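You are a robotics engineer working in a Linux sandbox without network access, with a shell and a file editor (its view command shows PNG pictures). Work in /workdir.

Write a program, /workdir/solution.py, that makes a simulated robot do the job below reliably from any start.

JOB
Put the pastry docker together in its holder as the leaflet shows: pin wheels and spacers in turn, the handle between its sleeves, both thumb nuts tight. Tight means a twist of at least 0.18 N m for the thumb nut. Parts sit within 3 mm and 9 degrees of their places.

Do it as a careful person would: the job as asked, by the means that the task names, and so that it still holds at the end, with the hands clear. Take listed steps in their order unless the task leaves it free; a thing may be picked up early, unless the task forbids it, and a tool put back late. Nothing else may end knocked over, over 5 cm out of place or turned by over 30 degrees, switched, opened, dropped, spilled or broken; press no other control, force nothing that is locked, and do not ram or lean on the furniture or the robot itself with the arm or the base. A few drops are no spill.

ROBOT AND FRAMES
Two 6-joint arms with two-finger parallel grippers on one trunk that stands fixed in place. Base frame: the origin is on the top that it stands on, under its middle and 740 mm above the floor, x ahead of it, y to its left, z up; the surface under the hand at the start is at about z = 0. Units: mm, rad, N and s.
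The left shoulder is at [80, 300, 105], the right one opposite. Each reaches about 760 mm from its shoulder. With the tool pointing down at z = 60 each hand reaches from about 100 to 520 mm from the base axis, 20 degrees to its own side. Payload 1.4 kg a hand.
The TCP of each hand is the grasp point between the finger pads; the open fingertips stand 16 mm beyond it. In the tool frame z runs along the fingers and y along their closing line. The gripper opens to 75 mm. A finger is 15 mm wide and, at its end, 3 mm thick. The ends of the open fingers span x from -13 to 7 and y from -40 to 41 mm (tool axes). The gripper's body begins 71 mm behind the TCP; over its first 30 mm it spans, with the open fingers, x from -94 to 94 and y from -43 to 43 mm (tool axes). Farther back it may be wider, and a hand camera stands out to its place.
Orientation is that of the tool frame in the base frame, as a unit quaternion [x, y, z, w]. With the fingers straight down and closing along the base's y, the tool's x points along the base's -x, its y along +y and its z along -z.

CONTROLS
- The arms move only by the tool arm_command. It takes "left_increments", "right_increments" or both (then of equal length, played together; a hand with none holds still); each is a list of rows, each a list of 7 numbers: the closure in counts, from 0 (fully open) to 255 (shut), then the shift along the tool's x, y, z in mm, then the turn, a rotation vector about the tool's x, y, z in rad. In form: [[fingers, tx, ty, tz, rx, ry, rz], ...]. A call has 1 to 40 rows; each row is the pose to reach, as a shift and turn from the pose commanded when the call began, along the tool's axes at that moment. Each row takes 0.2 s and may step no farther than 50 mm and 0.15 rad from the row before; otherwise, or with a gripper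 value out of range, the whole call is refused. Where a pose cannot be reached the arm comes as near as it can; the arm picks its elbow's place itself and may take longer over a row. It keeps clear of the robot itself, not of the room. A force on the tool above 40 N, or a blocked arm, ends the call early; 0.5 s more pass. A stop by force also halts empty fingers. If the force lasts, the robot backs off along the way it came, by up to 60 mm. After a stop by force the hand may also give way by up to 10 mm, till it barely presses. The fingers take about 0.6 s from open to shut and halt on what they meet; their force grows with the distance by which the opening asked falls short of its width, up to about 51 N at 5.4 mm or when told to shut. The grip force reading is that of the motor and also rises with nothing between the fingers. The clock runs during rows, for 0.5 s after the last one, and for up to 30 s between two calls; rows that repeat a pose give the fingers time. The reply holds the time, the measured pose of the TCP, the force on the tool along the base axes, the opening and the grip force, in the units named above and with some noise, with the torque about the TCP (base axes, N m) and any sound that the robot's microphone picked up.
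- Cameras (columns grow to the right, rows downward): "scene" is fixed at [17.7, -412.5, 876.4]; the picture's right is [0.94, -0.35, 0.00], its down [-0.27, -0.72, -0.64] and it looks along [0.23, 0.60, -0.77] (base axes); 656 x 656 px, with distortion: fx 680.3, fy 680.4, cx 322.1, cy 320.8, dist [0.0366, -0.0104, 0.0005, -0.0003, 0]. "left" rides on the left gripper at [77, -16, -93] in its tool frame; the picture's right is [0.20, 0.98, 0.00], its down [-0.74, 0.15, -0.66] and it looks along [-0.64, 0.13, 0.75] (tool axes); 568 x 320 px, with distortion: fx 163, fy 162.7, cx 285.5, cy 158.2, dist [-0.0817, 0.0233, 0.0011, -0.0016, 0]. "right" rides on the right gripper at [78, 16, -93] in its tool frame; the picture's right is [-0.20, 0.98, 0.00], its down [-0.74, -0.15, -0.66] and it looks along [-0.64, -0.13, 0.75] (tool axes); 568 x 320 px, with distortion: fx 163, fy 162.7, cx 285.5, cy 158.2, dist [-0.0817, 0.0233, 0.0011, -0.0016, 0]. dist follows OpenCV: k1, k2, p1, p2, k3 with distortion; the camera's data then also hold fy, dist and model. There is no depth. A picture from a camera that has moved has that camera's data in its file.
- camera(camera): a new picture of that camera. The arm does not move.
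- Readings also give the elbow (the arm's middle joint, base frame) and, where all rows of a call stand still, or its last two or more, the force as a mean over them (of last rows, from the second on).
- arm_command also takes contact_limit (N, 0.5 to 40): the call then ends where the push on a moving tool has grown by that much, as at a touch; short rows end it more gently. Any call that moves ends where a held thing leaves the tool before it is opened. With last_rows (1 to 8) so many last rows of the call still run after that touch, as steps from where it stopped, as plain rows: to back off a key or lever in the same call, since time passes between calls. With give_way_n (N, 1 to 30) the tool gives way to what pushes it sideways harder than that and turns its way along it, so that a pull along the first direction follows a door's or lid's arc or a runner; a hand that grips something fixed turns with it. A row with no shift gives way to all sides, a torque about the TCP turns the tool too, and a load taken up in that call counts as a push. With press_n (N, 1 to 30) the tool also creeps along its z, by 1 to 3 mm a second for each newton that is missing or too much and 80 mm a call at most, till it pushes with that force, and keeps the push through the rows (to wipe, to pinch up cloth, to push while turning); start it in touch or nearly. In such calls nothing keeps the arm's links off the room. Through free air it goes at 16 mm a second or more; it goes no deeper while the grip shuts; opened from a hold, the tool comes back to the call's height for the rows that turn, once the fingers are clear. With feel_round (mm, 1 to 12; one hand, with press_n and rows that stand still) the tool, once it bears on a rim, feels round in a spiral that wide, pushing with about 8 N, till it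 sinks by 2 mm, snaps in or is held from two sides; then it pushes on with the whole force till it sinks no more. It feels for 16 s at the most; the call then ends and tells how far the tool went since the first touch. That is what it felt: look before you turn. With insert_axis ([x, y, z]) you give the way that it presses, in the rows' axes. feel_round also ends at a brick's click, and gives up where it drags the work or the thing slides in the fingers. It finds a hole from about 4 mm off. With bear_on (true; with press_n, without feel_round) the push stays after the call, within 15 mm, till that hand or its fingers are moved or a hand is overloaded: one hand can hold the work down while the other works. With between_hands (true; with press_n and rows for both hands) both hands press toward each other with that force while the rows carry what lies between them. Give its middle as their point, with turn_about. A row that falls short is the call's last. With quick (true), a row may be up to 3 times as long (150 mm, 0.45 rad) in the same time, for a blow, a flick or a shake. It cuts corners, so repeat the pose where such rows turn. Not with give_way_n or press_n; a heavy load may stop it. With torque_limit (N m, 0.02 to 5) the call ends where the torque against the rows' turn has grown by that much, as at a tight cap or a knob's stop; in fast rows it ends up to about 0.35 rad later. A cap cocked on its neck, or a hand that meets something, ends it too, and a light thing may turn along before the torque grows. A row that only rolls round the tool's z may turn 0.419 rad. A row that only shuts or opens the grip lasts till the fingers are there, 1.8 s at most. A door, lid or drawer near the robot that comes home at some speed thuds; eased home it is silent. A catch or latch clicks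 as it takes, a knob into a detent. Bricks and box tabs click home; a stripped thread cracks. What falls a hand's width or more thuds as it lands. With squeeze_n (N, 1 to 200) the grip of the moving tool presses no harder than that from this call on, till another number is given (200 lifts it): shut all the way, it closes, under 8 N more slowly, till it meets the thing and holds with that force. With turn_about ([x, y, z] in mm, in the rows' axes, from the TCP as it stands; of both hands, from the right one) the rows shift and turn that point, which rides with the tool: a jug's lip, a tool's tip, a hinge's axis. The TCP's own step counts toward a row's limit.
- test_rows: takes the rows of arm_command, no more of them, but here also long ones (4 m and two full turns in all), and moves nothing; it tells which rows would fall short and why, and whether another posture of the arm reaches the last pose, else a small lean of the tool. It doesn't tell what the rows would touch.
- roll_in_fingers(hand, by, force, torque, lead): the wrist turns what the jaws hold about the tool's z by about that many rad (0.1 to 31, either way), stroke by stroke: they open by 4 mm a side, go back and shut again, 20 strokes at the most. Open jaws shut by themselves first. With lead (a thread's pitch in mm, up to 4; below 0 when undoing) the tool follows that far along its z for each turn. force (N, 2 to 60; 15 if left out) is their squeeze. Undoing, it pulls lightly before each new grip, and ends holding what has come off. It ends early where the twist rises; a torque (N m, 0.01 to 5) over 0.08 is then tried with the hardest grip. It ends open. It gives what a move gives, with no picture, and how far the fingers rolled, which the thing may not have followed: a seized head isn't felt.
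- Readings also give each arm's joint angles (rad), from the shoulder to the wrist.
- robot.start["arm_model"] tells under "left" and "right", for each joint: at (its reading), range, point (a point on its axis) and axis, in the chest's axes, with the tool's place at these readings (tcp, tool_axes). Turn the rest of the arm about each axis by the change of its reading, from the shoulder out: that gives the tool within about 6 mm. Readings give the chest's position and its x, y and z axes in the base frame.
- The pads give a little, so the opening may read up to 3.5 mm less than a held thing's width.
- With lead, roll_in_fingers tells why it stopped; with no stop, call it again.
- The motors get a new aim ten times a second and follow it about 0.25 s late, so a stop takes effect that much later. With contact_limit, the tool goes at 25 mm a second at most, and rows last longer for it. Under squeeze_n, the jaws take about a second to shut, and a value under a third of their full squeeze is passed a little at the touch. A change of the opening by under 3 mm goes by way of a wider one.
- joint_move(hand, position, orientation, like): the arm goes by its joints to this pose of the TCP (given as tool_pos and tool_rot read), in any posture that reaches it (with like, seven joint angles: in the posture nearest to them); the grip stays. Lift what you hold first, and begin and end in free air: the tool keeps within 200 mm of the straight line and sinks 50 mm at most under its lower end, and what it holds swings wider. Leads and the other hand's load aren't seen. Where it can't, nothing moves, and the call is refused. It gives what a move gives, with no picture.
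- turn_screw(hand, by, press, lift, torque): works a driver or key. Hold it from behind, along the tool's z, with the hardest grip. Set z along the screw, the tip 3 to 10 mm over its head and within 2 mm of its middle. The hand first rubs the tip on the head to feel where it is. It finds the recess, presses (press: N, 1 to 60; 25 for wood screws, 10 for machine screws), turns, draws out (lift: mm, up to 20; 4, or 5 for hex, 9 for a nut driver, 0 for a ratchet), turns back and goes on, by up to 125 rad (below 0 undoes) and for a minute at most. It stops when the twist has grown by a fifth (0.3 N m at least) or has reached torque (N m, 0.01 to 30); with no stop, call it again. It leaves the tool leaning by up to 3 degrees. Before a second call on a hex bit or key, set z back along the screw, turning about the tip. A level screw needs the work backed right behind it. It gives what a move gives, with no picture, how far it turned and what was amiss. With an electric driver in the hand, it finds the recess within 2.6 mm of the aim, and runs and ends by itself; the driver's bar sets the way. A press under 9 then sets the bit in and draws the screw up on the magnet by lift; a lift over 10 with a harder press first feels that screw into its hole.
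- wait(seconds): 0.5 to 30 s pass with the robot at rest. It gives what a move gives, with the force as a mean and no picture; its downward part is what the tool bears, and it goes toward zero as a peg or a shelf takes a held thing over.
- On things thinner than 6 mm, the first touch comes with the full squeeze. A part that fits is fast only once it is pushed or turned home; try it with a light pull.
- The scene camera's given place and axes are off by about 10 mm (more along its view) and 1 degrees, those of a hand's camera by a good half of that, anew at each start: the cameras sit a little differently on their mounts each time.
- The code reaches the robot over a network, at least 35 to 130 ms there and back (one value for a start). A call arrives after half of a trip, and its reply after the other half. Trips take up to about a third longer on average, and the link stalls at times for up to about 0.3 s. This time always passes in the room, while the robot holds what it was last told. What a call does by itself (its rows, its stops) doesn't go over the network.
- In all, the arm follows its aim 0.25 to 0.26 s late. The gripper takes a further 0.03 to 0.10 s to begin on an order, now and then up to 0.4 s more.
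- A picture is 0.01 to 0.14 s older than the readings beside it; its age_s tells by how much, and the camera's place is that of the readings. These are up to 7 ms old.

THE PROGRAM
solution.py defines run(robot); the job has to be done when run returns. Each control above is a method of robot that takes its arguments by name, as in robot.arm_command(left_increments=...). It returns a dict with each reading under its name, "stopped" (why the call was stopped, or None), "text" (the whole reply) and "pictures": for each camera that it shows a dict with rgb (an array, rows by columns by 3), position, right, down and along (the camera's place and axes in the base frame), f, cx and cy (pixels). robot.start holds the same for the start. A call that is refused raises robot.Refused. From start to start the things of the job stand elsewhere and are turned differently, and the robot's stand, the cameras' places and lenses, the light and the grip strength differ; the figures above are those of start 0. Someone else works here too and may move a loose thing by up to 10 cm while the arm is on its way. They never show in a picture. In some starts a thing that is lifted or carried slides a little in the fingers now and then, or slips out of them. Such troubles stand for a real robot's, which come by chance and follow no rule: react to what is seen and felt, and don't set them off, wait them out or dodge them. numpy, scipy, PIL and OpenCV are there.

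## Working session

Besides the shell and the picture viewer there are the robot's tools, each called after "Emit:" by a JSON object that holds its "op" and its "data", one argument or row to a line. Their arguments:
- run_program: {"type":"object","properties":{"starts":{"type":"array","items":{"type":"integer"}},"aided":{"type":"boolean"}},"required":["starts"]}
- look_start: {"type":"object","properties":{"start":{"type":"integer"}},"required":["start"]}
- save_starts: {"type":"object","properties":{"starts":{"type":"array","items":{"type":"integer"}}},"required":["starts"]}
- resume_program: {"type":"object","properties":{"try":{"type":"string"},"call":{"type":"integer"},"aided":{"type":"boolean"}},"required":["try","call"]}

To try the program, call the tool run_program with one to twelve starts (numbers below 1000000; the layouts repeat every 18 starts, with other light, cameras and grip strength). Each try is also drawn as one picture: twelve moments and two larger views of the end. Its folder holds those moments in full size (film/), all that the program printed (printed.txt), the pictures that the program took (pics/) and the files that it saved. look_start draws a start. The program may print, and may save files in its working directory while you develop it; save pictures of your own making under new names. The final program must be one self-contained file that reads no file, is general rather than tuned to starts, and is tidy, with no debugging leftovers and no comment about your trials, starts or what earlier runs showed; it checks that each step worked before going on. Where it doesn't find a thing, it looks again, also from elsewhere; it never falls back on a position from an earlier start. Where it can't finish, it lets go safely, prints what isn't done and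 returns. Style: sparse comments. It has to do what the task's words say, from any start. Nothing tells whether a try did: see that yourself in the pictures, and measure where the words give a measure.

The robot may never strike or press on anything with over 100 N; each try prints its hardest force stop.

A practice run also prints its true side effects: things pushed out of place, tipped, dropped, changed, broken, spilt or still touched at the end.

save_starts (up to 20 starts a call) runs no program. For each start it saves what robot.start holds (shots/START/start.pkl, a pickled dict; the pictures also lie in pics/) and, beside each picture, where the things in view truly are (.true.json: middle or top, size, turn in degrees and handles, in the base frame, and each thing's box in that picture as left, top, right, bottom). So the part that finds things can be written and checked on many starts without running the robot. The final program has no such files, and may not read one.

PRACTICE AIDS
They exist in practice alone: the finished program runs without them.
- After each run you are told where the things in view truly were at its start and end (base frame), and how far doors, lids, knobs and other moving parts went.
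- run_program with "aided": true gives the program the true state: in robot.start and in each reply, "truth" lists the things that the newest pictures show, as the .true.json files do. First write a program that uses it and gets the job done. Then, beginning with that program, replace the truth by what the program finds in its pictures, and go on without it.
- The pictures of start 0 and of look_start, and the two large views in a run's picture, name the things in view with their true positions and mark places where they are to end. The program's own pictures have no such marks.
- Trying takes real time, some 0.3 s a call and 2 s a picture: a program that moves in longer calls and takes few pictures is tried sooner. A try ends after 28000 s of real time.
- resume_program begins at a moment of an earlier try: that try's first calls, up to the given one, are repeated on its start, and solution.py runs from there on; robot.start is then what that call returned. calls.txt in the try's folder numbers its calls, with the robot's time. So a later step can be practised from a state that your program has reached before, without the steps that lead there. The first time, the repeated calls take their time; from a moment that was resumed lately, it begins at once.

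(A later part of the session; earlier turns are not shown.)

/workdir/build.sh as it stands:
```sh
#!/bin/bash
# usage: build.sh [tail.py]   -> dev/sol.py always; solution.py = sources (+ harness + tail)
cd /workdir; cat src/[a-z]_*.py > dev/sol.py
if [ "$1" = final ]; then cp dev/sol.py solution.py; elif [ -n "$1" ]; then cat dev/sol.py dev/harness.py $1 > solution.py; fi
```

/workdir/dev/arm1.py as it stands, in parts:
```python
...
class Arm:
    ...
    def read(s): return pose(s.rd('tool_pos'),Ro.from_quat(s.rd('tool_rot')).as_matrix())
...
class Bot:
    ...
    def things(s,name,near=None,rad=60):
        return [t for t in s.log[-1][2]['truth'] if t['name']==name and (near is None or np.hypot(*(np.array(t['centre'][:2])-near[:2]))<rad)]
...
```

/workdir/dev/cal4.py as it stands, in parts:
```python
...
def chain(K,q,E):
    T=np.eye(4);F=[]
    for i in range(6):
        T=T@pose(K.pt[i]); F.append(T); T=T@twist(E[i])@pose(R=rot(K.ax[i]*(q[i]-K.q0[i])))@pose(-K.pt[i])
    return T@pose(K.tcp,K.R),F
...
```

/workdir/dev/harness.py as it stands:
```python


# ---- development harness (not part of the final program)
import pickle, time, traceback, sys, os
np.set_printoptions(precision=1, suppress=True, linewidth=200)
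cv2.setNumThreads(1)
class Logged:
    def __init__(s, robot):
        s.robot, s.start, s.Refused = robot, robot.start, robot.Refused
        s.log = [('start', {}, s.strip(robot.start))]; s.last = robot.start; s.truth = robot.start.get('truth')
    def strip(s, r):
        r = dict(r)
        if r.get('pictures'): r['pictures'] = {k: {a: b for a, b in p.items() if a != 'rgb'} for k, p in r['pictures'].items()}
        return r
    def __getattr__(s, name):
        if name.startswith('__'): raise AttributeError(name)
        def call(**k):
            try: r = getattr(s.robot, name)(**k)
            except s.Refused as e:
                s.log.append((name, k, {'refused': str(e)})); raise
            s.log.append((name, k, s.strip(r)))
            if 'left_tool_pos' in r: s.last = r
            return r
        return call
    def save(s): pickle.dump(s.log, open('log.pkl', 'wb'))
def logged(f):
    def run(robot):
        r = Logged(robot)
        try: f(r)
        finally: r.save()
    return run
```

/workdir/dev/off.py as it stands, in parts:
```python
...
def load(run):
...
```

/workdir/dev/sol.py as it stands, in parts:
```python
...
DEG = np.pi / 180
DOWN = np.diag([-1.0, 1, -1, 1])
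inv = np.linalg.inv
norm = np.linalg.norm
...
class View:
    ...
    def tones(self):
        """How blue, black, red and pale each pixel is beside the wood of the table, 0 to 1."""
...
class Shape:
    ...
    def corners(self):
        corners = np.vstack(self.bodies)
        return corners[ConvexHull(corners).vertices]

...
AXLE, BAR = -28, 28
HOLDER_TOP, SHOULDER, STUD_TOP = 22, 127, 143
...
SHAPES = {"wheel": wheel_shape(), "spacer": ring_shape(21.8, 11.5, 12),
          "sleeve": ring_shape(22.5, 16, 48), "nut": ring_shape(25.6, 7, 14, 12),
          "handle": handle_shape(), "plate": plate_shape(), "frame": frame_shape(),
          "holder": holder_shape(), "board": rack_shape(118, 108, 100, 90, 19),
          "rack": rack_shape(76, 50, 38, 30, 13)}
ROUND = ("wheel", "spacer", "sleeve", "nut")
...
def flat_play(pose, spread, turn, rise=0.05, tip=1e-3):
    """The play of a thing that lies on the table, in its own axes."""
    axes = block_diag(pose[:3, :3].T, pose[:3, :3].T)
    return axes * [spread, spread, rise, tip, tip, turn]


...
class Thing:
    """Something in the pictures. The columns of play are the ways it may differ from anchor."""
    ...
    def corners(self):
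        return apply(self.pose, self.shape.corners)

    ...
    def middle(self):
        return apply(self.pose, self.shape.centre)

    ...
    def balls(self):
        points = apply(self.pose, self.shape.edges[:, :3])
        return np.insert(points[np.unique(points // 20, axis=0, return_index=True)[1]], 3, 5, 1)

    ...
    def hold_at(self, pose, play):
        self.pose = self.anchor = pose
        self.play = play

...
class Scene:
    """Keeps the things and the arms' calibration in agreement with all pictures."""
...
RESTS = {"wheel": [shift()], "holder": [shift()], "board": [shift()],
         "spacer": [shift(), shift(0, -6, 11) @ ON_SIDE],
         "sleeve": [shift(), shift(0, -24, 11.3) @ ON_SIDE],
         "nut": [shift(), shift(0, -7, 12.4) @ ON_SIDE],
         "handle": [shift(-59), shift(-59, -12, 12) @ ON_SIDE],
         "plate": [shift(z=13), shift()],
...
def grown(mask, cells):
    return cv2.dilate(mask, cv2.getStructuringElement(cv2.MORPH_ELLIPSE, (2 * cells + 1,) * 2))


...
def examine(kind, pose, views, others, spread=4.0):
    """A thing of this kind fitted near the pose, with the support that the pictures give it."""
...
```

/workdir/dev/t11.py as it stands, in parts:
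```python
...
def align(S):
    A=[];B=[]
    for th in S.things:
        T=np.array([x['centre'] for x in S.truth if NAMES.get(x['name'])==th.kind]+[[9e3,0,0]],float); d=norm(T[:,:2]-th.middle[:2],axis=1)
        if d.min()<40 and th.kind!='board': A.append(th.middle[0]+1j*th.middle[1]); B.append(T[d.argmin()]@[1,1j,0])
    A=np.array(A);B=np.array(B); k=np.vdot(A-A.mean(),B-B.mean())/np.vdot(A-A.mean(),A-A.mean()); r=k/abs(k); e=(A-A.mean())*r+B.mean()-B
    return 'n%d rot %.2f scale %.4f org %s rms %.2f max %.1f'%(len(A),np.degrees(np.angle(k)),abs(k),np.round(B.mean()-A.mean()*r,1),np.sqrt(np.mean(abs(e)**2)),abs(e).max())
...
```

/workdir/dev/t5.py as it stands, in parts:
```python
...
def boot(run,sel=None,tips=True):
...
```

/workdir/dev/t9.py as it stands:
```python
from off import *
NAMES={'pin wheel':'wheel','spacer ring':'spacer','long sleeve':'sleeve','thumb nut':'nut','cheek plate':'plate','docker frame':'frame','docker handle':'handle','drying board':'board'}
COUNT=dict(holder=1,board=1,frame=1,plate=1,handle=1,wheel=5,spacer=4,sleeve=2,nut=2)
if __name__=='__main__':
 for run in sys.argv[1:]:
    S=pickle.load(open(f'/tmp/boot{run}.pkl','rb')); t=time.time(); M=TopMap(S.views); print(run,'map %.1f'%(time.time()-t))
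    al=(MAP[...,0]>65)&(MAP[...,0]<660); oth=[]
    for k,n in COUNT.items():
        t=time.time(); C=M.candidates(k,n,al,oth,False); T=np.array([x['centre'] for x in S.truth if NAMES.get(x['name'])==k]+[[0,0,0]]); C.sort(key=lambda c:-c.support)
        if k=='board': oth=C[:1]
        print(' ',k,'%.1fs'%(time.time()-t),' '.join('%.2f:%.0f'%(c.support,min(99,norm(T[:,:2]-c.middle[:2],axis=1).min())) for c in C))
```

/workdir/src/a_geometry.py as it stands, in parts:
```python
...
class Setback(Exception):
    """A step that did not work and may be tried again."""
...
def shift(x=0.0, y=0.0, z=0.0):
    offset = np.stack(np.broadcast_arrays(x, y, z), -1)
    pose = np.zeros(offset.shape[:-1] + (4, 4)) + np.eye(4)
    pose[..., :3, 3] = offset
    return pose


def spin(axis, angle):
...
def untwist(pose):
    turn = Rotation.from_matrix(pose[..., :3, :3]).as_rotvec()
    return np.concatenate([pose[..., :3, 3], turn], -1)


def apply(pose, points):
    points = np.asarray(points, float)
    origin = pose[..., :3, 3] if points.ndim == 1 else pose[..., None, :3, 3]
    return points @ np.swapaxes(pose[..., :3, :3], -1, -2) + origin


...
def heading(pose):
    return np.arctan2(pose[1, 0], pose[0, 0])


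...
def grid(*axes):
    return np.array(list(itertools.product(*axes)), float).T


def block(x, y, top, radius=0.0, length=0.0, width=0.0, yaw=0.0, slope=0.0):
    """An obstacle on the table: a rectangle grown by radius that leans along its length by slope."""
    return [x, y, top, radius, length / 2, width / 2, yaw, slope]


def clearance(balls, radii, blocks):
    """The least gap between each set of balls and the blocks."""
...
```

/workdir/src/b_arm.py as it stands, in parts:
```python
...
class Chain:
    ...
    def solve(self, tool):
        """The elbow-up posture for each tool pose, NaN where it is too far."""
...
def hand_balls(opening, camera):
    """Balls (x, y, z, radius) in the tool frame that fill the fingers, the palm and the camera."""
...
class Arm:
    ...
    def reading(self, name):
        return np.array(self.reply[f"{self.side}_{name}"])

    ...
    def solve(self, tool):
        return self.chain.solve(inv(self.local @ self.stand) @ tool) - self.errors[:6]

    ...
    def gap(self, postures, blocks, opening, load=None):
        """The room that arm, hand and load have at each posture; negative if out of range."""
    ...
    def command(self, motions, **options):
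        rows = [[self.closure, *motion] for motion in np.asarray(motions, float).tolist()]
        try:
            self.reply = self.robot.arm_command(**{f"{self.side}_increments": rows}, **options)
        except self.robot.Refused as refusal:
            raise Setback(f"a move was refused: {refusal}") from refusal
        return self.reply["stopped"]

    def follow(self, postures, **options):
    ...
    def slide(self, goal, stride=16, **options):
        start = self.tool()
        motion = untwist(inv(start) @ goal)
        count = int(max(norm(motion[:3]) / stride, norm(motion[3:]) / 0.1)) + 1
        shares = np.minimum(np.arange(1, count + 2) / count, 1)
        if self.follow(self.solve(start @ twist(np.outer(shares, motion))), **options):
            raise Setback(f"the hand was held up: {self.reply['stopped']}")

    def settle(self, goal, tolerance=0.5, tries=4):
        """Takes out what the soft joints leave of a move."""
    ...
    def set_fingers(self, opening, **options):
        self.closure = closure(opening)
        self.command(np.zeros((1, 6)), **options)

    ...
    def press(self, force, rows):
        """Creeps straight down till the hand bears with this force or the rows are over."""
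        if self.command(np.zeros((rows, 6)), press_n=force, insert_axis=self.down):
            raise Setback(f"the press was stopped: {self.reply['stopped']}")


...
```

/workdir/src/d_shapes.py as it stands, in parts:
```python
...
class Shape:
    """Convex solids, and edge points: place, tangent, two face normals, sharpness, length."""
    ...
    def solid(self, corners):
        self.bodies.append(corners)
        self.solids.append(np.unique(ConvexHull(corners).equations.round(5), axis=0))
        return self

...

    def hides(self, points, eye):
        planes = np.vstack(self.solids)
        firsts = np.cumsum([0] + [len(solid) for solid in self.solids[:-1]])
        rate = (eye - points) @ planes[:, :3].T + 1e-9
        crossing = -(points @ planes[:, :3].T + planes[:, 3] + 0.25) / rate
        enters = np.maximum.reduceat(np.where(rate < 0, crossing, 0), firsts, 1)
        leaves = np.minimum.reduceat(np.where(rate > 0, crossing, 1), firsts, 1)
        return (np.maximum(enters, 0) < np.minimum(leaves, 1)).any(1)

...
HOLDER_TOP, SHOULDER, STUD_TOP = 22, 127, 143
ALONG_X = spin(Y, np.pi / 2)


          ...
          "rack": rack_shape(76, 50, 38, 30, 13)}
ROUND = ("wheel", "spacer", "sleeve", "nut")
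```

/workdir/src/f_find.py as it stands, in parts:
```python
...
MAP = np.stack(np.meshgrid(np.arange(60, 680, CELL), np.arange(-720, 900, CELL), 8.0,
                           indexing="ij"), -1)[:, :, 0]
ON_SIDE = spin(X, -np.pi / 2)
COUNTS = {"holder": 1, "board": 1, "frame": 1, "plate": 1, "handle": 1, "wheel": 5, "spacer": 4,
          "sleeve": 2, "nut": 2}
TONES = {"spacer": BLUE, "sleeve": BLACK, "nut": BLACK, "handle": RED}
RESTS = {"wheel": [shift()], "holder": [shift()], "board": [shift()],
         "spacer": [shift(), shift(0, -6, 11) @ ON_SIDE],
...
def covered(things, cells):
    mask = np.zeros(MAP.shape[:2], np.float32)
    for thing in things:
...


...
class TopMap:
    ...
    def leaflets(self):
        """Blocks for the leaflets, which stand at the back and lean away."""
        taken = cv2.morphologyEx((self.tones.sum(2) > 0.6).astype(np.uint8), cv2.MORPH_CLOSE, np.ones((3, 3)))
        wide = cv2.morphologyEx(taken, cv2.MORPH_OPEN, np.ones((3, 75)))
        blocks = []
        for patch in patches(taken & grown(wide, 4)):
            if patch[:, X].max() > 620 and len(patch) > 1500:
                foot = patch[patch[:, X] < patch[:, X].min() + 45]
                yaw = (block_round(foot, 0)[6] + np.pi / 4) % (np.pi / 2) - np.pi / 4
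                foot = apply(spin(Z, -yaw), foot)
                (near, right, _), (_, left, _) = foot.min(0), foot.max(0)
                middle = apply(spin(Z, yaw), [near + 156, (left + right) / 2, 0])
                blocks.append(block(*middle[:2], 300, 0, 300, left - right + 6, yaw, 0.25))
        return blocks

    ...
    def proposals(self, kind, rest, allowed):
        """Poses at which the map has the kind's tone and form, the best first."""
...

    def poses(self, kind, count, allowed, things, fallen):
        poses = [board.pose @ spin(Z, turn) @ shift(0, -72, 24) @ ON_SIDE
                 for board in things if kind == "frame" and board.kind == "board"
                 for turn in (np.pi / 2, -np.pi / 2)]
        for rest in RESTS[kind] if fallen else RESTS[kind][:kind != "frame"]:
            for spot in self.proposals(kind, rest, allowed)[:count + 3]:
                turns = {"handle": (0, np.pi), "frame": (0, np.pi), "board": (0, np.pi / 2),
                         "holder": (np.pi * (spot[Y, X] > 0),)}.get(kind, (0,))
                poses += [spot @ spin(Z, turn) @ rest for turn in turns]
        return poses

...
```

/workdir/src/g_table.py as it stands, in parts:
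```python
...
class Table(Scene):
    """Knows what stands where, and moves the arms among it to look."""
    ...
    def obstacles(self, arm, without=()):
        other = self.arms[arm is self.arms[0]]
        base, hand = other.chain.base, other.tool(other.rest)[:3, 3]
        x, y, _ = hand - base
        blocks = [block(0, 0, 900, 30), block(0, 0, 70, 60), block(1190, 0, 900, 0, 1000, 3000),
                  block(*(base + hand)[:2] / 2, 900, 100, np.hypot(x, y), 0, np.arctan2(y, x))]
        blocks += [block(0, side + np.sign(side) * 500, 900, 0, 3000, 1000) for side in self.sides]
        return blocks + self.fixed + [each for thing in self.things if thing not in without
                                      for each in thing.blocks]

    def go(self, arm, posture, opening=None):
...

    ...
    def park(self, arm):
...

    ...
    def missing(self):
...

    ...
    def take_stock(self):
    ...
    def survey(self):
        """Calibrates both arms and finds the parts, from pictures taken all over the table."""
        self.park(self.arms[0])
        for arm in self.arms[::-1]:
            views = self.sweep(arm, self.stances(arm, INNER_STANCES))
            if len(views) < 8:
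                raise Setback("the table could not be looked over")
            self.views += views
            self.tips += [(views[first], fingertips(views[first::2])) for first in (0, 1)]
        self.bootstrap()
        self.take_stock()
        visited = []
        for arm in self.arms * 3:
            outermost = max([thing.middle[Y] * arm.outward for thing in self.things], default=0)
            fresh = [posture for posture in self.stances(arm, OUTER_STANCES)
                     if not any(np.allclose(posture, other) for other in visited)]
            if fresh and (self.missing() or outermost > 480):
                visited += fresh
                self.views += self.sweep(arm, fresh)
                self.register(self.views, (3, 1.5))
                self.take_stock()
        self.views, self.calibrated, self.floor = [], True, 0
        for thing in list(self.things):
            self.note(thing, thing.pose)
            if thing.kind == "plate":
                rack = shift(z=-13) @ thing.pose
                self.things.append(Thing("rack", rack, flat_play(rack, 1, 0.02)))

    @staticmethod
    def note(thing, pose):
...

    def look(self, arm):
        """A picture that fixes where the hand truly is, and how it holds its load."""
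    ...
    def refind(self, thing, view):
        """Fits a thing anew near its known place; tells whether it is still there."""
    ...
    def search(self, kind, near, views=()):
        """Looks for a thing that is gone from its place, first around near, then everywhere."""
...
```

```bash
cd /workdir; cat > src/h_plan.py <<'E'


# Planning

def grip(point, tilt, pad, turn=np.eye(4)):
    """The tool's pose in a part's frame, with the pad's point (x, z) at this point of the part."""
    return shift(*point) @ turn @ spin(Y, -tilt * DEG) @ DOWN @ shift(-pad[0], 0, -pad[1])


TILTS = {24: 0, 32: 0.5, 16: 0.5, 40: 3, 6: 3, -12: 5, -28: 7, 52: 7}
LOW_GRIPS = [(cost, grip((0, 0, 7.5), tilt, (0, 10.5))) for tilt, cost in TILTS.items()]
GRIPS = {
    "wheel": LOW_GRIPS[:-1], "spacer": LOW_GRIPS, "nut": LOW_GRIPS,
    "sleeve": [(cost + extra, grip((0, 0, height), tilt, (-2, 6)))
               for tilt, cost in TILTS.items() for height, extra in ((28, 0), (18, 1.5))],
    "handle": [(abs(lean) / 10 + abs(tilt - 20) / 15,
                grip((48, 0, 12.2), tilt, (0, 8.5), spin(X, lean * DEG) @ spin(Z, turn)))
               for lean in (0, -12, 12, -25, 25, -45, 45) for turn in (0, np.pi)
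               for tilt in (-15, 5, 20, 35)],
    "plate": [(cost + extra, grip((0, 0, 2.5), tilt, pad)) for tilt, cost in TILTS.items()
              for pad, extra in (((0, 9.5), 0), ((3, 13.8), 6))],
    "frame": [(abs(tilt - 40) / 5, grip((BAR, 0, 45), tilt, (-2, 6), spin(X, np.pi / 2) @ spin(Z, -np.pi / 2)))
              for tilt in (26, 33, 40, 47)]}
WIDTHS = {"wheel": 52, "spacer": 21.5, "sleeve": 22, "nut": 25, "handle": 22.5, "plate": 29.5,
          "frame": 10}
AZIMUTH = 15 * DEG
HOVER = 65


def turns(kind):
    """The turns about its own axis that leave a part as it was."""
    step = AZIMUTH if kind in ROUND else np.pi if kind == "plate" else 2 * np.pi
    return spin(Z, np.arange(0, 6.28, step))


class Place:
    """Where a part is to go: an offset from another thing, and the way down to there."""

    def __init__(self, kind, base, offset, entry, release=0.0):
        self.kind, self.base, self.offset, self.entry = kind, base, offset, entry
        self.heights = [entry + (16 if entry > 0 else HOVER), entry + 2, release]
        self.screwed = kind == "nut" and entry > 0

    @property
    def pose(self):
        return self.offset if self.base is None else self.base.pose @ self.offset


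def rate(arm, tools, heights, blocks, opening):
    """How good each tool pose is to come down to, and minus infinity where it cannot be done."""
    postures = arm.solve(shift(z=np.reshape(heights, (-1,) + (1,) * (tools.ndim - 2))) @ tools)
    hand = hand_balls(opening, arm.drawn_mount[:3, 3])
    lowest = (apply(tools, hand[:, :3])[..., Z] - hand[:, 3]).min(-1) + min(heights)
    margin = arm.chain.margin(postures).min(0)
    postures[:, (lowest < -0.5) | (margin < 0.04)] = np.nan
    gaps = arm.gap(postures, blocks, opening).min(0)
    strain = np.abs(postures[0, ..., 4:]).sum(-1) + 3 * np.maximum(-0.7 - postures[-1, ..., 2], 0)
    return np.where(gaps > 2.5, np.minimum(gaps, 14) + 20 * np.minimum(margin, 0.25) - 2 * strain, -np.inf)


def rate_picks(arm, kind, pose, grips, blocks):
    ways = turns(kind)
    if kind in ROUND and pose[Z, Z] < 0.8:
        centre = shift(*SHAPES[kind].centre)
        ways = np.concatenate([ways, centre @ spin(X, np.pi) @ inv(centre) @ ways])
    tools = pose @ ways @ grips[:, None]
    return rate(arm, tools, [HOVER, 30, 0], blocks, min(WIDTHS[kind] + 22, 75)), tools


def rate_places(arm, place, grips, blocks):
    """Like rate_picks; also for how many steps of azimuth the hand can then turn clockwise."""
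    tools = place.pose @ turns(place.kind) @ grips[:, None]
    scores = rate(arm, tools, place.heights, blocks, WIDTHS[place.kind] + 14)
    strokes = np.zeros(scores.shape, int)
    if place.screwed:
        ahead = np.array([np.roll(scores, step, 1) for step in range(8)])
        worst = np.minimum.accumulate(ahead)[3:] + 3 * np.arange(5)[:, None, None]
        scores, strokes = worst.max(0), worst.argmax(0) + 3
    return scores, tools, strokes


def best_transfer(arms, kind, pose, place, obstacles):
    """The best way to bring a part straight to the place: its score, the arm and the pick pose."""
    costs, grips = map(np.array, zip(*GRIPS[kind]))
    best = -np.inf, None, None
    for arm in arms:
        blocks = obstacles(arm)
        scores, tools = rate_picks(arm, kind, pose, grips, blocks)
        usable = np.isfinite(scores.max(1))
        if usable.any():
            ends = rate_places(arm, place, grips[usable], blocks)[0].max(1)
            scores = scores[usable] + (ends - costs[usable])[:, None]
            if scores.max() > best[0]:
                best = scores.max(), arm, tools[usable][np.unravel_index(scores.argmax(), scores.shape)]
    return best


def free_spots(kind, near, blocks):
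    """Resting poses for a part on open table, the handiest first."""
    spots = grid(range(170, 440, 45), range(-405, 590, 45)).T
    spots = spots[np.argsort(norm((spots - [280, near[Y]]) * [1.5, 1], axis=1))]
    rest = RESTS[kind][-1 if kind == "plate" else 0]
    yaws = [0] if kind in ROUND else np.arange(0, 6.28 / (1 + (kind == "plate")), np.pi / 4)
    for spot, yaw in itertools.product(spots, yaws):
        pose = shift(*spot) @ spin(Z, yaw) @ rest
        if clearance(Thing(kind, pose, None).balls[:, :3], 0, blocks) > 35:
            yield pose


def best_relay(arms, part, place, obstacles):
    """A free spot on the way to the place, with the arm and pick pose that get the part there."""
    costs, grips = map(np.array, zip(*GRIPS[part.kind]))
    able = [arm for arm in arms
            if np.isfinite(rate_picks(arm, part.kind, part.pose, grips, obstacles(arm, False))[0].max())]
    near = (part.middle + place.pose[:3, 3]) / 2
    spots = free_spots(part.kind, near, obstacles(None)) if able else []
    best = -np.inf, None, None, None
    for tried, pose in enumerate(itertools.islice(spots, 80)):
        stop = Place(part.kind, None, pose, 0)
        there, arm, tool = best_transfer(able, part.kind, part.pose, stop, lambda arm: obstacles(arm, False))
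        if arm is not None:
            score = there + best_transfer(arms, part.kind, pose, place, obstacles)[0]
            best = max(best, (score, arm, tool, stop), key=lambda option: option[0])
        if best[0] > 50 - 2 * tried:
            break
    return best
E
cat > src/i_job.py <<'E'


# The job

HEIGHTS = {"wheel": 14, "spacer": 12, "sleeve": 48, "handle": 24}
STEPS = ([("frame", 0)] + [("wheel", AXLE), ("spacer", AXLE)] * 4 + [("wheel", AXLE)]
         + [("sleeve", BAR), ("handle", BAR), ("sleeve", BAR), ("plate", 0), ("nut", AXLE), ("nut", BAR)])
TAPS = [(0, 0), (0, 0), (1, 0), (-1, 0), (0.5, 0.87), (-0.5, -0.87), (-0.5, 0.87), (0.5, -0.87),
        (2, 0), (-2, 0)]
TIGHT = 0.45


class Job:
    def __init__(self, robot):
        self.table = Table(robot)
        self.arms = self.table.arms
        self.done = 0
        self.places = []
        self.frame = None
        self.lost = None

    def lay_out(self):
        """Works out every part's seat; the frame stands in for itself until it is seated."""
        holders = [thing for thing in self.table.things if thing.kind == "holder"]
        if not holders:
            raise Setback("the holder was not found")
        seat = Place("frame", holders[0], shift(z=HOLDER_TOP), 15)
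        self.frame = Thing("frame", seat.pose, np.diag([0.8, 0.8, 0.3, 0.012, 0.005, 0.02]))
        self.places, stacks = [seat], {AXLE: 5, BAR: 5}
        for kind, rod in STEPS[1:]:
            height = {"plate": SHOULDER, "nut": SHOULDER + 5}.get(kind) or stacks[rod]
            release = max(SHOULDER - height - 3, 0) if kind in HEIGHTS else 0
            self.places.append(Place(kind, self.frame, shift(rod, 0, height), STUD_TOP - height, release))
            if kind in HEIGHTS:
                stacks[rod] += HEIGHTS[kind]

    def loose(self, kind):
        return [thing for thing in self.table.things
                if thing.kind == kind and thing.landmark and thing is not self.frame]

    def plan(self, parts, place, later=()):
        """The next move toward the place: score, part, arm, pick pose and where the part goes."""
        def obstacles(part):
            def blocks(arm, ahead=True):
                gone = [thing for thing in self.table.things if ahead and thing.kind in gone_by_then]
                extra = [each for thing in later if ahead for each in thing.blocks]
                return self.table.obstacles(arm, [part] + gone) + extra
            return blocks

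        gone_by_then = {thing.kind for thing in later} - {place.kind, "sleeve"}
        options = []
        for part in parts:
            score, arm, tool = best_transfer(self.arms, part.kind, part.pose, place, obstacles(part))
            options.append((score + 2 * (arm is self.table.active), part, arm, tool, place))
        for part in parts:
            if max(option[0] for option in options) == -np.inf:
                score, arm, tool, stop = best_relay(self.arms, part, place, obstacles(part))
                options.append((score, part, arm, tool, stop))
        best = max(options, key=lambda option: option[0])
        if best[0] == -np.inf:
            raise Setback(f"no way was found to take the {place.kind}")
        return best[1:]

    def make_room(self):
        """Moves the parts that would be out of reach once the docker has grown."""
        for part in [thing for kind in WIDTHS for thing in self.loose(kind) if kind != "frame"]:
            last = max(i for i, place in enumerate(self.places) if place.kind == part.kind)
            later = [Thing(place.kind, place.pose, None) for place in self.places[:last]]
            try:
                _, arm, tool, stop = self.plan([part], self.places[last], later)
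                if stop.base is None:
                    self.pick(arm, part, tool)
                    self.set_down(arm, stop)
            except Setback:
                self.recover()
                self.empty_hands()

    def pick(self, arm, part, tool):
        table, opening = self.table, min(WIDTHS[part.kind] + 22, 75)
        table.go(arm, arm.solve(shift(z=HOVER) @ tool), opening)
        before, view = part.pose, table.look(arm)
        if not table.refind(part, view):
            table.things.remove(part)
            self.lost = part, [view]
            raise Setback(f"the {part.kind} is gone from its place")
        tool = (shift(*(part.pose - before)[:3, 3]) if part.upright else part.pose @ inv(before)) @ tool
        if rate(arm, tool[None], [30, 0], table.obstacles(arm, [part]), opening)[0] == -np.inf:
            raise Setback(f"there is no room at the {part.kind}")
        above = shift(z=part.corners[:, Z].max() - part.middle[Z] + 10 * (part.kind != "sleeve")) @ tool
        try:
            arm.slide(above)
            arm.settle(above, 1.2, 2)
            arm.slide(tool)
            arm.settle(tool, 0.7)
            arm.set_fingers(0, squeeze_n=200)
            if not -4.5 < arm.opening - WIDTHS[part.kind] < 3:
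                raise Setback(f"the {part.kind} was missed")
        except Setback:
            arm.set_fingers(opening)
            raise
        table.things.remove(part)
        part.pose, arm.load = inv(arm.tool()) @ part.pose, part
        arm.slide(shift(z=HOVER) @ tool, 22)

    def seat_pose(self, arm, place):
        """The tool pose that seats the load as it is held, and the stroke that is free there."""
        hold = inv(arm.load.pose)
        if place.kind in ROUND:
            if hold[Z, Z] > 0:
                centre = shift(*arm.load.shape.centre)
                hold = centre @ spin(X, np.pi) @ inv(centre) @ hold
            hold = spin(Z, np.arctan2(hold[X, Y], hold[Y, Y])) @ hold
        scores, tools, strokes = rate_places(arm, place, hold[None], self.table.obstacles(arm))
        turn = norm(untwist(inv(arm.tool()) @ tools[0])[:, 3:], axis=1)
        best = np.argmax(scores[0] + 4 * (turn < 0.13))
        if scores[0, best] == -np.inf:
            raise Setback(f"the {place.kind} is held awkwardly")
        return tools[0, best], strokes[0, best] * AZIMUTH

    def line_up(self, arm, place):
        """Brings the load over the place and measures both; gives what seat_pose gives."""
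        looked = False
        for _ in range(5):
            goal, stroke = self.seat_pose(arm, place)
            hover = shift(z=place.heights[0]) @ goal
            miss = untwist(inv(arm.tool()) @ hover)
            if norm(miss[:3]) > 12 or norm(miss[3:]) > 0.2:
                self.table.go(arm, arm.solve(hover))
            elif looked:
                return goal, stroke
            self.table.look(arm)
            looked = True
            if arm.opening < WIDTHS[place.kind] - 6:
                raise Setback(f"the {place.kind} slipped out")
        raise Setback(f"the {place.kind} could not be lined up")

    def release(self, arm, place, retreat):
        """Lets go; gives the part, at the place."""
        part, arm.load = arm.load, None
        arm.set_fingers(min(WIDTHS[part.kind] + 16, 75))
        self.lost = part, []
        part.pose = place.pose
        arm.slide(retreat, 22)
        return part

    def set_down(self, arm, stop):
        goal, _ = self.line_up(arm, stop)
        arm.slide(shift(z=5) @ goal)
        arm.press(2, 3)
        part = self.release(arm, stop, shift(z=HOVER) @ goal)
        self.table.note(part, stop.pose)
        self.table.things.append(part)
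        self.lost = None

    def insert(self, arm, place):
        """Feels the load onto its rod, or the frame into its holes; gives what seat_pose gives."""
        pitch = 3 if place.kind in HEIGHTS or place.kind == "frame" else 1.6
        for tap in TAPS:
            goal, stroke = self.line_up(arm, place)
            sight = spin(Z, heading(goal))[:3, :2] @ tap * pitch
            above = shift(*sight[:2], place.entry + 3) @ goal
            arm.slide(above)
            arm.settle(above, 0.4)
            arm.press(6 if place.kind == "frame" else 3, 6)
            if place.screwed:
                self.turn(arm, shift(*sight[:2]) @ place.pose, -stroke, press_n=2, insert_axis=arm.down)
            if place.entry - (arm.tool() - goal)[Z, 3] > (5 if place.kind == "frame" else 3.3):
                return shift(*sight[:2]) @ goal, stroke
            arm.slide(shift(z=14) @ arm.tool())
        raise Setback(f"the {place.kind} would not go on")

    def push_home(self, arm, goal, height):
        """Presses, and wriggles if need be, till the tool is down to this height over goal."""
        for wriggle in (0, 0, 1.2, 2):
            if (arm.tool() - goal)[Z, 3] < height:
                return True
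            angles = np.arange(8) * np.pi / 3.5
            rows = np.column_stack([np.sin(angles), np.sin(2 * angles), np.zeros((8, 4))]) * wriggle
            rows[:, :3] = rows[:, :3] @ arm.tool()[:3, :3]
            arm.command(rows[:8 if wriggle else 4], press_n=5, insert_axis=arm.down)
        return (arm.tool() - goal)[Z, 3] < height

    def lower(self, arm, place, goal):
        """Takes a ring down its rod as far as the hand has room."""
        heights = np.arange((arm.tool() - goal)[Z, 3], 1.5, -3)
        postures = arm.solve(shift(z=heights) @ goal)
        free = np.logical_and.accumulate(arm.gap(postures, self.table.obstacles(arm), arm.opening + 14) > 4)
        if free.sum() > 1:
            arm.slide(shift(z=heights[free][-1]) @ goal, 10)

    @staticmethod
    def turn(arm, axis, angle, step=8 * DEG, **options):
        angles = np.linspace(0, angle, int(abs(angle) / step) + 2)[1:]
        return arm.follow(arm.solve(axis @ spin(Z, angles) @ inv(axis) @ arm.tool()), **options)

    def screw(self, arm, place, goal, stroke):
        """Runs the nut down in strokes, then tightens it in small steps by the wrist's torque."""
        axis, height, turned = place.pose, place.entry - 5.5, stroke
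        arm.load = None
        while turned < 20 * np.pi:
            arm.set_fingers(37)
            start = shift(z=height) @ goal
            back = spin(Z, np.linspace(heading(inv(start) @ arm.tool()) * 0 - stroke, 0, 6)[1:])
            arm.follow(arm.solve(axis @ back @ inv(axis) @ start), quick=True)
            arm.settle(start, 1, 2)
            arm.set_fingers(0, squeeze_n=25)
            stopped = self.turn(arm, axis, -stroke, torque_limit=0.22)
            left = stroke + untwist(arm.tool() @ inv(start))[5]
            turned += stroke - left
            height = max(place.entry - 5.5 - (turned - stroke) / (2 * np.pi), 0)
            if stopped and self.tighten(arm, axis, left):
                return
            if stopped:
                arm.set_fingers(37)
                self.turn(arm, axis, -stroke - untwist(arm.tool() @ inv(start))[5])
        raise Setback("the nut did not get tight")

    def tighten(self, arm, axis, room):
        arm.set_fingers(0, squeeze_n=200)
        torques = [0]
        for _ in range(int(room / (3 * DEG))):
            self.turn(arm, axis, -3 * DEG)
            torques.append(arm.reading("wrist_torque")[Z])
            if min(torques[-2:]) > TIGHT:
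                return True
        return False

    def fit_part(self, arm, place):
        goal, stroke = self.insert(arm, place)
        part, retreat = arm.load, shift(z=place.heights[0] + 6) @ goal
        if place.kind == "nut":
            self.screw(arm, place, goal, stroke)
            arm.load, retreat = part, shift(z=place.heights[0]) @ arm.tool()
        elif place.kind in HEIGHTS:
            if self.push_home(arm, goal, place.entry - 20):
                self.lower(arm, place, goal)
        elif not self.push_home(arm, goal, 1.5):
            raise Setback(f"the {place.kind} does not go home")
        if place.kind == "frame":
            retreat = goal @ shift(z=-55)
        self.confirm(arm, place, self.release(arm, place, retreat))

    def confirm(self, arm, place, part):
        if place.kind == "frame":
            part = self.frame
        part.landmark = part is self.frame
        view = self.table.look(arm)
        part.support = examine(part.kind, place.pose, [view], self.table.things, 1).support
        self.table.things.append(part)
        self.lost = None

    def recover(self):
        """Gets the hand up and clear after a setback, and finds what has been lost."""
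        arm = self.table.active
        if arm is None:
            return
        if arm.load is not None and arm.opening < WIDTHS[arm.load.kind] - 6:
            arm.load.pose = arm.tool() @ arm.load.pose
            self.lost, arm.load = (arm.load, []), None
        for rise in (25, 25):
            up = shift(z=rise) @ arm.tool()
            if arm.tool()[Z, 3] < 185 and arm.chain.margin(arm.solve(up)) > 0:
                arm.slide(up)
        if self.lost is not None:
            (part, views), self.lost = self.lost, None
            self.table.search(part.kind, part.middle, views)

    def empty_hands(self):
        for arm in self.arms:
            if arm.load is not None:
                hold = inv(arm.load.pose)[None]
                blocks = self.table.obstacles(arm)
                for pose in free_spots(arm.load.kind, arm.tool()[:3, 3], blocks):
                    stop = Place(arm.load.kind, None, pose, 0)
                    if rate_places(arm, stop, hold, blocks)[0].max() > 5:
                        self.set_down(arm, stop)
                        break

    def mount(self, place):
        trouble, held_setbacks = None, 0
        for _ in range(12):
            try:
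                if trouble is not None:
                    self.recover()
                    trouble = None
                arm = self.table.active
                if arm is not None and arm.load is not None:
                    held_setbacks += 1
                    if held_setbacks % 2 == 0:
                        self.empty_hands()
                        continue
                    stop = place
                else:
                    if not self.loose(place.kind):
                        self.table.search(place.kind, place.pose[:3, 3])
                    part, arm, tool, stop = self.plan(self.loose(place.kind), place)
                    self.pick(arm, part, tool)
                if stop is place:
                    return self.fit_part(arm, place)
                self.set_down(arm, stop)
            except Setback as setback:
                trouble = setback
        raise trouble or Setback(f"the {place.kind} did not get to its place")

    def prepare(self):
        self.table.survey()
        self.table.park(self.table.active)
        self.lay_out()
        self.make_room()

    def work(self):
        self.prepare()
        for place in self.places:
            self.mount(place)
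            self.done += 1

    def withdraw(self):
        self.empty_hands()
        if self.table.active is not None:
            self.table.park(self.table.active)


def run(robot):
    job = Job(robot)
    try:
        job.work()
    except Setback as setback:
        print(f"Stopped: {setback}.")
        print("Not fitted:", ", ".join(kind for kind, _ in STEPS[job.done:]))
    try:
        job.withdraw()
    except Setback as setback:
        print(f"The hand could not be put aside: {setback}.")
E
python3 - <<'E'
s=open('/workdir/src/g_table.py').read()
a=s.index('        other = self.arms[arm is'); b=s.index('        blocks += [block(0, side')
s=s[:a]+'''        blocks = [block(0, 0, 900, 30), block(0, 0, 70, 60), block(1190, 0, 900, 0, 1000, 3000)]
        for other in self.arms if arm is not None else []:
            if other is not arm:
                base, hand = other.chain.base, other.tool(other.rest)[:3, 3]
                x, y, _ = hand - base
                blocks.append(block(*(base + hand)[:2] / 2, 900, 100, np.hypot(x, y), 0, np.arctan2(y, x)))
'''+s[b:]
open('/workdir/src/g_table.py','w').write(s)
E
./build.sh; cd dev; cat > t16.py <<'E'
from t11 import *
# offline: stock taking on the survey logs and planning of every step
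class T2(Table):
    def __init__(s,S):
        Scene.__init__(s,S.arms); s.views=S.views; s.tips=S.tips; s.fixed=[]; s.floor=0; s.sides=[-420,420]; s.active=None; s.truth=S.truth
for run in sys.argv[1:]:
    t=time.time(); S=boot(run); T=T2(S); T.take_stock(); print(run,'%.0fs'%(time.time()-t),T.missing(),align(T),np.round(T.sides))
    print('  ',' '.join('%s%.0f'%(t.kind[:2],t.support*100) for t in T.things)); print(np.array(T.fixed))
    T.views=[]; T.tips=[]
    for a in T.arms: a.robot=None
    pickle.dump(T,open(f'/tmp/tab{run}.pkl','wb'))
E
python3 t16.py 22.0 22.1 23.2 23.3 > /tmp/o1 2>&1 & python3 t16.py 23.4 23.5 23.6 23.7 > /tmp/o2 2>&1; wait; cat /tmp/o1 /tmp/o2
```

```text
22.0 23s [] n16 rot -0.32 scale 0.9994 org (-4.8+1.5j) rms 0.40 max 0.8 [-420.  626.]
   ho68 bo42 fr59 pl71 ha68 wh84 wh79 wh78 wh78 wh77 sp91 sp85 sp84 sp82 sl86 sl79 nu87 nu82
[[ 648.5 -577.5  300.     0.   150.   145.5    0.     0.2]
 [ 713.5  258.8  300.     0.   150.   171.8    0.     0.2]
 [ 263.8 -593.8   62.     0.   126.2   61.2    1.6    0. ]
 [ 246.2 -302.5   62.     0.    40.    31.2    1.6    0. ]
 [ 250.  -386.2   62.     0.    28.7   25.     1.6    0. ]
 [ 352.5 -387.5   62.     0.    32.5   37.5   -0.     0. ]
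 [ 347.5 -292.5   62.     0.    15.    22.5    1.6    0. ]
 [ 381.2 -607.5   62.     0.   112.5   43.7    1.6    0. ]
 [ 585.9   17.7   62.     0.    25.2   57.3    1.5    0. ]]
22.1 25s [] n16 rot 1.84 scale 0.9983 org (-9.5-0j) rms 0.53 max 1.0 [-420.  758.]
   ho79 bo41 fr51 pl85 ha54 wh91 wh88 wh87 wh85 wh83 sp92 sp90 sp86 sp80 sl82 sl74 nu84 nu83
[[ 578.5 -515.   300.     0.   150.   208.     0.     0.2]
 [ 686.   292.5  300.     0.   150.   218.     0.     0.2]
 [ 193.8 -511.2   62.     0.   181.2   56.2    1.6    0. ]
 [ 196.2 -165.    62.     0.    35.    28.8    1.6    0. ]
 [ 191.2 -253.7   62.     0.    13.7   21.2    0.     0. ]
 [ 291.2 -256.2   62.     0.    31.2   36.2    0.     0. ]
 [ 317.  -514.1   62.     0.   152.3   42.5    1.5    0. ]
 [ 298.8 -167.5   62.     0.    17.5   26.2    1.6    0. ]]
23.2 28s ['frame'] n15 rot -0.11 scale 0.9983 org (11.5+1.1j) rms 0.53 max 0.9 [-915.  714.]
   ho55 bo33 pl67 ha66 wh76 wh75 wh71 wh60 wh57 sp69 sp67 sp66 sp51 sl63 sl58 nu79 nu66
[[ 631.  -580.   300.     0.   150.   143.     0.     0.2]
 [ 636.   158.8  300.     0.   150.   214.2    0.     0.2]
 [ 246.2 -538.7   62.     0.    51.2   66.2   -0.     0. ]
 [ 230.  -305.    62.     0.    40.    35.     1.6    0. ]
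 [ 231.2 -395.    62.     0.    37.5   26.2    1.6    0. ]
 [ 340.  -155.    62.     0.    67.5   55.     1.6    0. ]
 [ 332.5 -393.8   62.     0.    32.5   38.7   -0.     0. ]
 [ 332.5 -308.8   62.     0.    38.8   25.     1.6    0. ]
 [ 363.8 -556.2   62.     0.    58.8   41.2    1.6    0. ]
 [ 381.2 -657.5   62.     0.    30.    23.8    1.6    0. ]
 [ 392.5 -711.2   62.     0.     8.8   12.5    1.6    0. ]]
23.3 25s [] n16 rot 0.59 scale 0.9976 org (4.2+1.8j) rms 0.68 max 1.3 [-462.  568.]
   ho72 bo64 fr63 pl89 ha81 wh86 wh77 wh72 wh67 wh66 sp88 sp88 sp84 sp74 sl76 sl67 nu87 nu85
[[ 631.  -633.8  300.     0.   150.    89.2    0.     0.2]
 [ 683.5  132.5  300.     0.   150.   215.5    0.     0.2]
 [ 245.  -635.    62.     0.    85.    55.     1.6    0. ]
 [ 235.2 -454.    62.     0.    86.7   36.5    1.6    0. ]
 [ 330.  -500.    62.     0.    42.5   45.     1.6    0. ]
 [ 340.  -412.5   62.     0.    37.5   32.5    1.6    0. ]
 [ 363.8 -662.5   62.     0.    57.5   41.2    1.6    0. ]]
23.4 25s [] n16 rot -1.69 scale 0.9989 org (11+2.2j) rms 0.51 max 0.9 [-426.  596.]
   ho70 bo53 fr64 pl87 ha77 wh72 wh68 wh66 wh63 wh50 sp86 sp68 sp61 sp58 sl79 sl77 nu87 nu81
[[ 648.5 -623.8  300.     0.   150.    99.2    0.     0.2]
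 [ 668.5   31.2  300.     0.   150.   214.2    0.     0.2]
 [ 267.5 -626.2   62.     0.    93.8   60.     1.6    0. ]
 [ 241.2 -442.5   62.     0.    82.5   33.8    1.6    0. ]
 [ 352.5 -487.5   62.     0.    40.    35.     1.6    0. ]
 [ 345.  -393.8   62.     0.    27.5   38.7    0.     0. ]
 [ 382.7 -654.    62.     0.    41.8   65.4    0.     0. ]]
23.5 23s [] n16 rot -0.90 scale 0.9979 org (1.4-0.2j) rms 0.73 max 1.3 [-420.  930.]
   ho73 bo41 fr53 pl76 ha70 wh87 wh85 wh83 wh76 wh66 sp84 sp79 sp67 sp64 sl69 sl51 nu75 nu57
[[ 641.  -452.5  300.     0.   150.   220.5    0.     0.2]
 [ 653.5  367.5  300.     0.   150.   218.     0.     0.2]
 [ 256.2 -452.5   62.     0.   180.    56.2    1.6    0. ]
 [ 238.8 -102.5   62.     0.    33.7   35.     0.     0. ]
 [ 245.  -695.    62.     0.    32.5   25.    -0.     0. ]
 [ 242.5 -195.    62.     0.    22.5   20.     1.6    0. ]
 [ 340.  -193.8   62.     0.    32.5   38.7    0.     0. ]
 [ 345.  -693.7   62.     0.    32.5   26.2    0.     0. ]
 [ 343.8  -97.5   62.     0.    35.    28.8    1.6    0. ]
 [ 375.5 -448.9   62.     0.    42.1  151.5    0.     0. ]
 [ 671.2  641.2   62.     0.     8.8    6.2    1.6    0. ]]
23.6 24s [] n16 rot -0.97 scale 0.9974 org (-2.5+2.2j) rms 0.74 max 1.1 [-456.  563.]
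   ho77 bo58 fr56 pl84 ha79 wh87 wh81 wh72 wh72 wh66 sp94 sp93 sp91 sp68 sl66 sl58 nu85 nu77
[[ 718.5  130.   300.     0.   150.   215.5    0.     0.2]
 [ 736.  -628.8  300.     0.   150.    94.2    0.     0.2]
 [ 113.7 -606.2   62.     0.    53.7   88.7    0.     0. ]
 [ 156.2 -700.    62.     0.    20.    21.2    1.6    0. ]
 [ 151.2 -661.2   62.     0.     8.8    8.8    1.6    0. ]
 [ 312.3 -594.5   62.     0.   117.7  133.     0.1    0. ]
 [ 210.  -542.5   62.     0.    17.5   12.5    1.6    0. ]
 [ 247.5 -405.    62.     0.    30.    37.5   -0.     0. ]
 [ 255.  -505.    62.     0.    27.5   32.5   -0.     0. ]
 [ 252.5 -456.2   62.     0.     8.8   10.     1.6    0. ]
 [ 357.5 -395.    62.     0.    30.    32.5    1.6    0. ]
 [ 521.2 -628.8   62.     0.    91.2   21.2    1.6    0. ]]
23.7 25s [] n16 rot -0.69 scale 0.9977 org (2.5+0.2j) rms 0.68 max 1.3 [-434.  569.]
   ho83 bo59 fr62 pl72 ha72 wh80 wh79 wh77 wh77 wh74 sp90 sp79 sp74 sp63 sl82 sl68 nu89 nu87
[[ 666.    82.5  300.     0.   150.   213.     0.     0.2]
 [ 723.5 -627.5  300.     0.   150.    95.5    0.     0.2]
 [ 140.  -532.5   62.     0.    17.5   17.5    1.6    0. ]
 [ 155.  -716.2   62.     0.     3.8   10.     1.6    0. ]
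 [ 181.2 -537.5   62.     0.    10.     8.8    1.6    0. ]
 [ 266.2 -627.5   62.     0.    92.5   58.7    1.6    0. ]
 [ 241.2 -415.    62.     0.    50.    31.2    1.6    0. ]
 [ 245.  -498.7   62.     0.    28.7   25.     1.6    0. ]
 [ 350.  -491.2   62.     0.    36.2   32.5    1.6    0. ]
 [ 345.  -391.2   62.     0.    26.2   25.     1.6    0. ]
 [ 380.  -656.7   62.     0.    41.7   62.8    0.     0. ]
 [ 511.2 -627.5   62.     0.    92.5   18.8    1.6    0. ]]
```

```bash
cd /workdir; python3 - <<'E'
s=open('src/d_shapes.py').read()
s=s.replace('''    def hides(self''','''    def join(self, other, place):
        vectors = (other.edges[:, 3:12].reshape(-1, 3) @ place[:3, :3].T).reshape(-1, 9)
        edges = np.hstack([apply(place, other.edges[:, :3]), vectors, other.edges[:, 12:]])
        self.edges = np.vstack([self.edges, edges])
        for body in other.bodies:
            self.solid(apply(place, body))
        return self

    def hides(self''')
s=s.replace('''ALONG_X = spin(Y, np.pi / 2)
''','''ALONG_X, ON_SIDE = spin(Y, np.pi / 2), spin(X, -np.pi / 2)
ON_BOARD = spin(Z, np.pi / 2) @ shift(0, -72, 24) @ ON_SIDE
''').replace('''ROUND = (''','''SHAPES["laden board"] = Shape().join(SHAPES["board"], shift()).join(SHAPES["frame"], ON_BOARD)
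ROUND = (''')
open('src/d_shapes.py','w').write(s)
s=open('src/f_find.py').read()
s=s.replace("ON_SIDE = spin(X, -np.pi / 2)\n","").replace('"holder": 1, "board": 1, "frame": 1','"holder": 1, "frame": 1').replace(''', "board": [shift()],''',',')
a=s.index('        taken = cv2.morphologyEx((self.tones.sum(2) > 0.6)'); b=s.index('        blocks = []')
s=s[:a]+'''        taken = (self.tones.sum(2) > 0.55).astype(np.uint8)
        closed = cv2.morphologyEx(taken, cv2.MORPH_CLOSE, np.ones((11, 11)))
        wide = cv2.morphologyEx(closed, cv2.MORPH_OPEN, np.ones((3, 75)))
'''+s[b:]
a=s.index('    def poses(self'); 
s=s[:a]+'''    def candidates(self, kind, count, allowed, things, fallen):
        found = []
        for rest in RESTS[kind] if fallen else RESTS[kind][:kind != "frame"]:
            for spot in self.proposals(kind, rest, allowed)[:count + 3]:
                turns = {"handle": (0, np.pi), "frame": (0, np.pi),
                         "holder": (np.pi * (spot[Y, X] > 0),)}.get(kind, (0,))
                found += [examine(kind, spot @ spin(Z, turn) @ rest, self.views, things) for turn in turns]
        for spot in self.proposals("board", shift(), allowed)[:3 * (kind == "frame")]:
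            boards = [examine("laden board", spot @ spin(Z, turn * np.pi / 2), self.views, things, 6)
                      for turn in range(4)]
            board = max(boards, key=lambda each: each.support)
            found.append(examine(kind, board.pose @ ON_BOARD, self.views, things, 1.5))
        return found

    def complete(self, things, kinds, blocks, fallen=False):
        """Adds to things those of these kinds that it lacks and the pictures show."""
        open_ground = clearance(MAP[:, :, None], 0, blocks) > 5
        for kind in kinds:
            missing = COUNTS[kind] - sum(thing.kind == kind for thing in things)
            rivals = [thing for thing in things if thing.kind in COUNTS]
            found = self.candidates(kind, missing, open_ground & ~covered(rivals, 1), things, fallen)
            taken = []
            for thing in sorted(found, key=lambda thing: -thing.support):
                alone = all(norm(thing.middle - other.middle) > 22 for other in taken)
                if alone and len(taken) < missing and thing.support > 0.42:
                    thing.hold_at(thing.pose, flat_play(thing.pose, 10, 0.1))
                    taken.append(thing)
            things += taken
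'''
open('src/f_find.py','w').write(s)
s=open('src/g_table.py').read()
s=s.replace('''            if thing.kind == "plate":
                rack = shift(z=-13) @ thing.pose
                self.things.append(Thing("rack", rack, flat_play(rack, 1, 0.02)))
''','''            if thing.kind in ("frame", "plate"):
                kind, seat = ("board", ON_BOARD) if thing.kind == "frame" else ("rack", shift(z=13))
                pose = thing.pose @ inv(seat)
                self.things.append(Thing(kind, pose, flat_play(pose, 1.5, 0.02)))
''')
open('src/g_table.py','w').write(s)
s=open('dev/t16.py').read()
s=s.replace("print(np.array(T.fixed))","print(np.array(T.fixed)[:,[0,1,5,6]][np.array(T.fixed)[:,2]>99].tolist().__repr__()[:0],*np.array(T.fixed)[:,[0,1,5,6]][np.array(T.fixed)[:,2]>99])")
s=s.replace("for run in sys.argv[1:]:","for run in sys.argv[1:] if __name__=='__main__' else []:")
open('dev/t16.py','w').write(s)
E
./build.sh; cd dev; python3 t16.py 22.0 22.1 23.2 23.3 > /tmp/o1 2>&1 & (cd /workdir/dev; python3 t16.py 23.4 23.5 23.6 23.7 > /tmp/o2 2>&1); wait; cat /tmp/o1 /tmp/o2
```

```text
22.0 29s [] n16 rot -0.29 scale 0.9999 org (-4.7+1.5j) rms 0.39 max 0.7 [-420.  626.]
   ho68 fr59 pl71 ha68 wh84 wh79 wh78 wh78 wh77 sp91 sp85 sp84 sp82 sl86 sl79 nu87 nu82
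 [ 646.  -577.5  145.5    0. ] [683.5 213.8 216.8   0. ]
22.1 29s [] n16 rot 1.87 scale 0.9985 org (-9.4-0.4j) rms 0.51 max 1.0 [-420.  758.]
   ho79 fr49 pl85 ha54 wh91 wh88 wh87 wh85 wh83 sp92 sp90 sp86 sp80 sl82 sl74 nu84 nu83
 [ 578.5 -515.   208.     0. ] [658.5 291.2 216.8   0. ]
23.2 37s ['frame'] n15 rot -0.12 scale 0.9986 org (11.5+2.1j) rms 0.49 max 0.9 [-420.  713.]
   ho55 pl67 ha66 wh76 wh75 wh71 wh60 wh57 sp69 sp67 sp66 sp51 sl63 sl58 nu79 nu66
 [ 628.5 -580.   143.     0. ] [636.  158.8 214.2   0. ]
23.3 28s [] n16 rot 0.58 scale 0.9977 org (4.1+1.7j) rms 0.64 max 1.2 [-425.  568.]
   ho72 fr64 pl89 ha81 wh86 wh77 wh72 wh67 wh66 sp88 sp88 sp84 sp74 sl76 sl67 nu87 nu85
 [ 628.5 -633.8   89.2    0. ] [681.  133.8 216.8   0. ]
23.4 31s [] n16 rot -1.71 scale 0.9989 org (10.9+2.5j) rms 0.53 max 0.9 [-420.  595.]
   ho70 fr64 pl87 ha77 wh72 wh68 wh66 wh63 wh50 sp86 sp68 sp61 sp58 sl79 sl77 nu87 nu81
 [ 648.5 -623.8   99.2    0. ] [668.5  31.2 214.2   0. ]
23.5 27s [] n16 rot -0.79 scale 0.9979 org (2.4-0.7j) rms 0.68 max 1.2 [-420.  930.]
   ho73 fr51 pl76 ha70 wh87 wh85 wh83 wh76 wh66 sp84 sp79 sp67 sp64 sl69 sl51 nu75 nu57
 [ 641.  -453.8  221.8    0. ] [651.  367.5 218.    0. ]
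23.6 31s [] n16 rot -0.99 scale 0.9969 org (-2.8+2.1j) rms 0.86 max 1.4 [-456.  563.]
   ho77 fr57 pl84 ha79 wh87 wh81 wh72 wh72 wh66 sp94 sp93 sp91 sp68 sl66 sl58 nu85 nu77
 [ 656.  -628.8   94.2    0. ] [671.  127.5 215.5   0. ]
23.7 30s [] n16 rot -0.71 scale 0.9971 org (2.3+0.1j) rms 0.79 max 1.5 [-420.  569.]
   ho83 fr60 pl72 ha72 wh80 wh79 wh77 wh77 wh74 sp90 sp79 sp74 sp63 sl82 sl68 nu89 nu87
 [ 648.5 -627.5   95.5    0. ] [663.5  82.5 213.    0. ]
```

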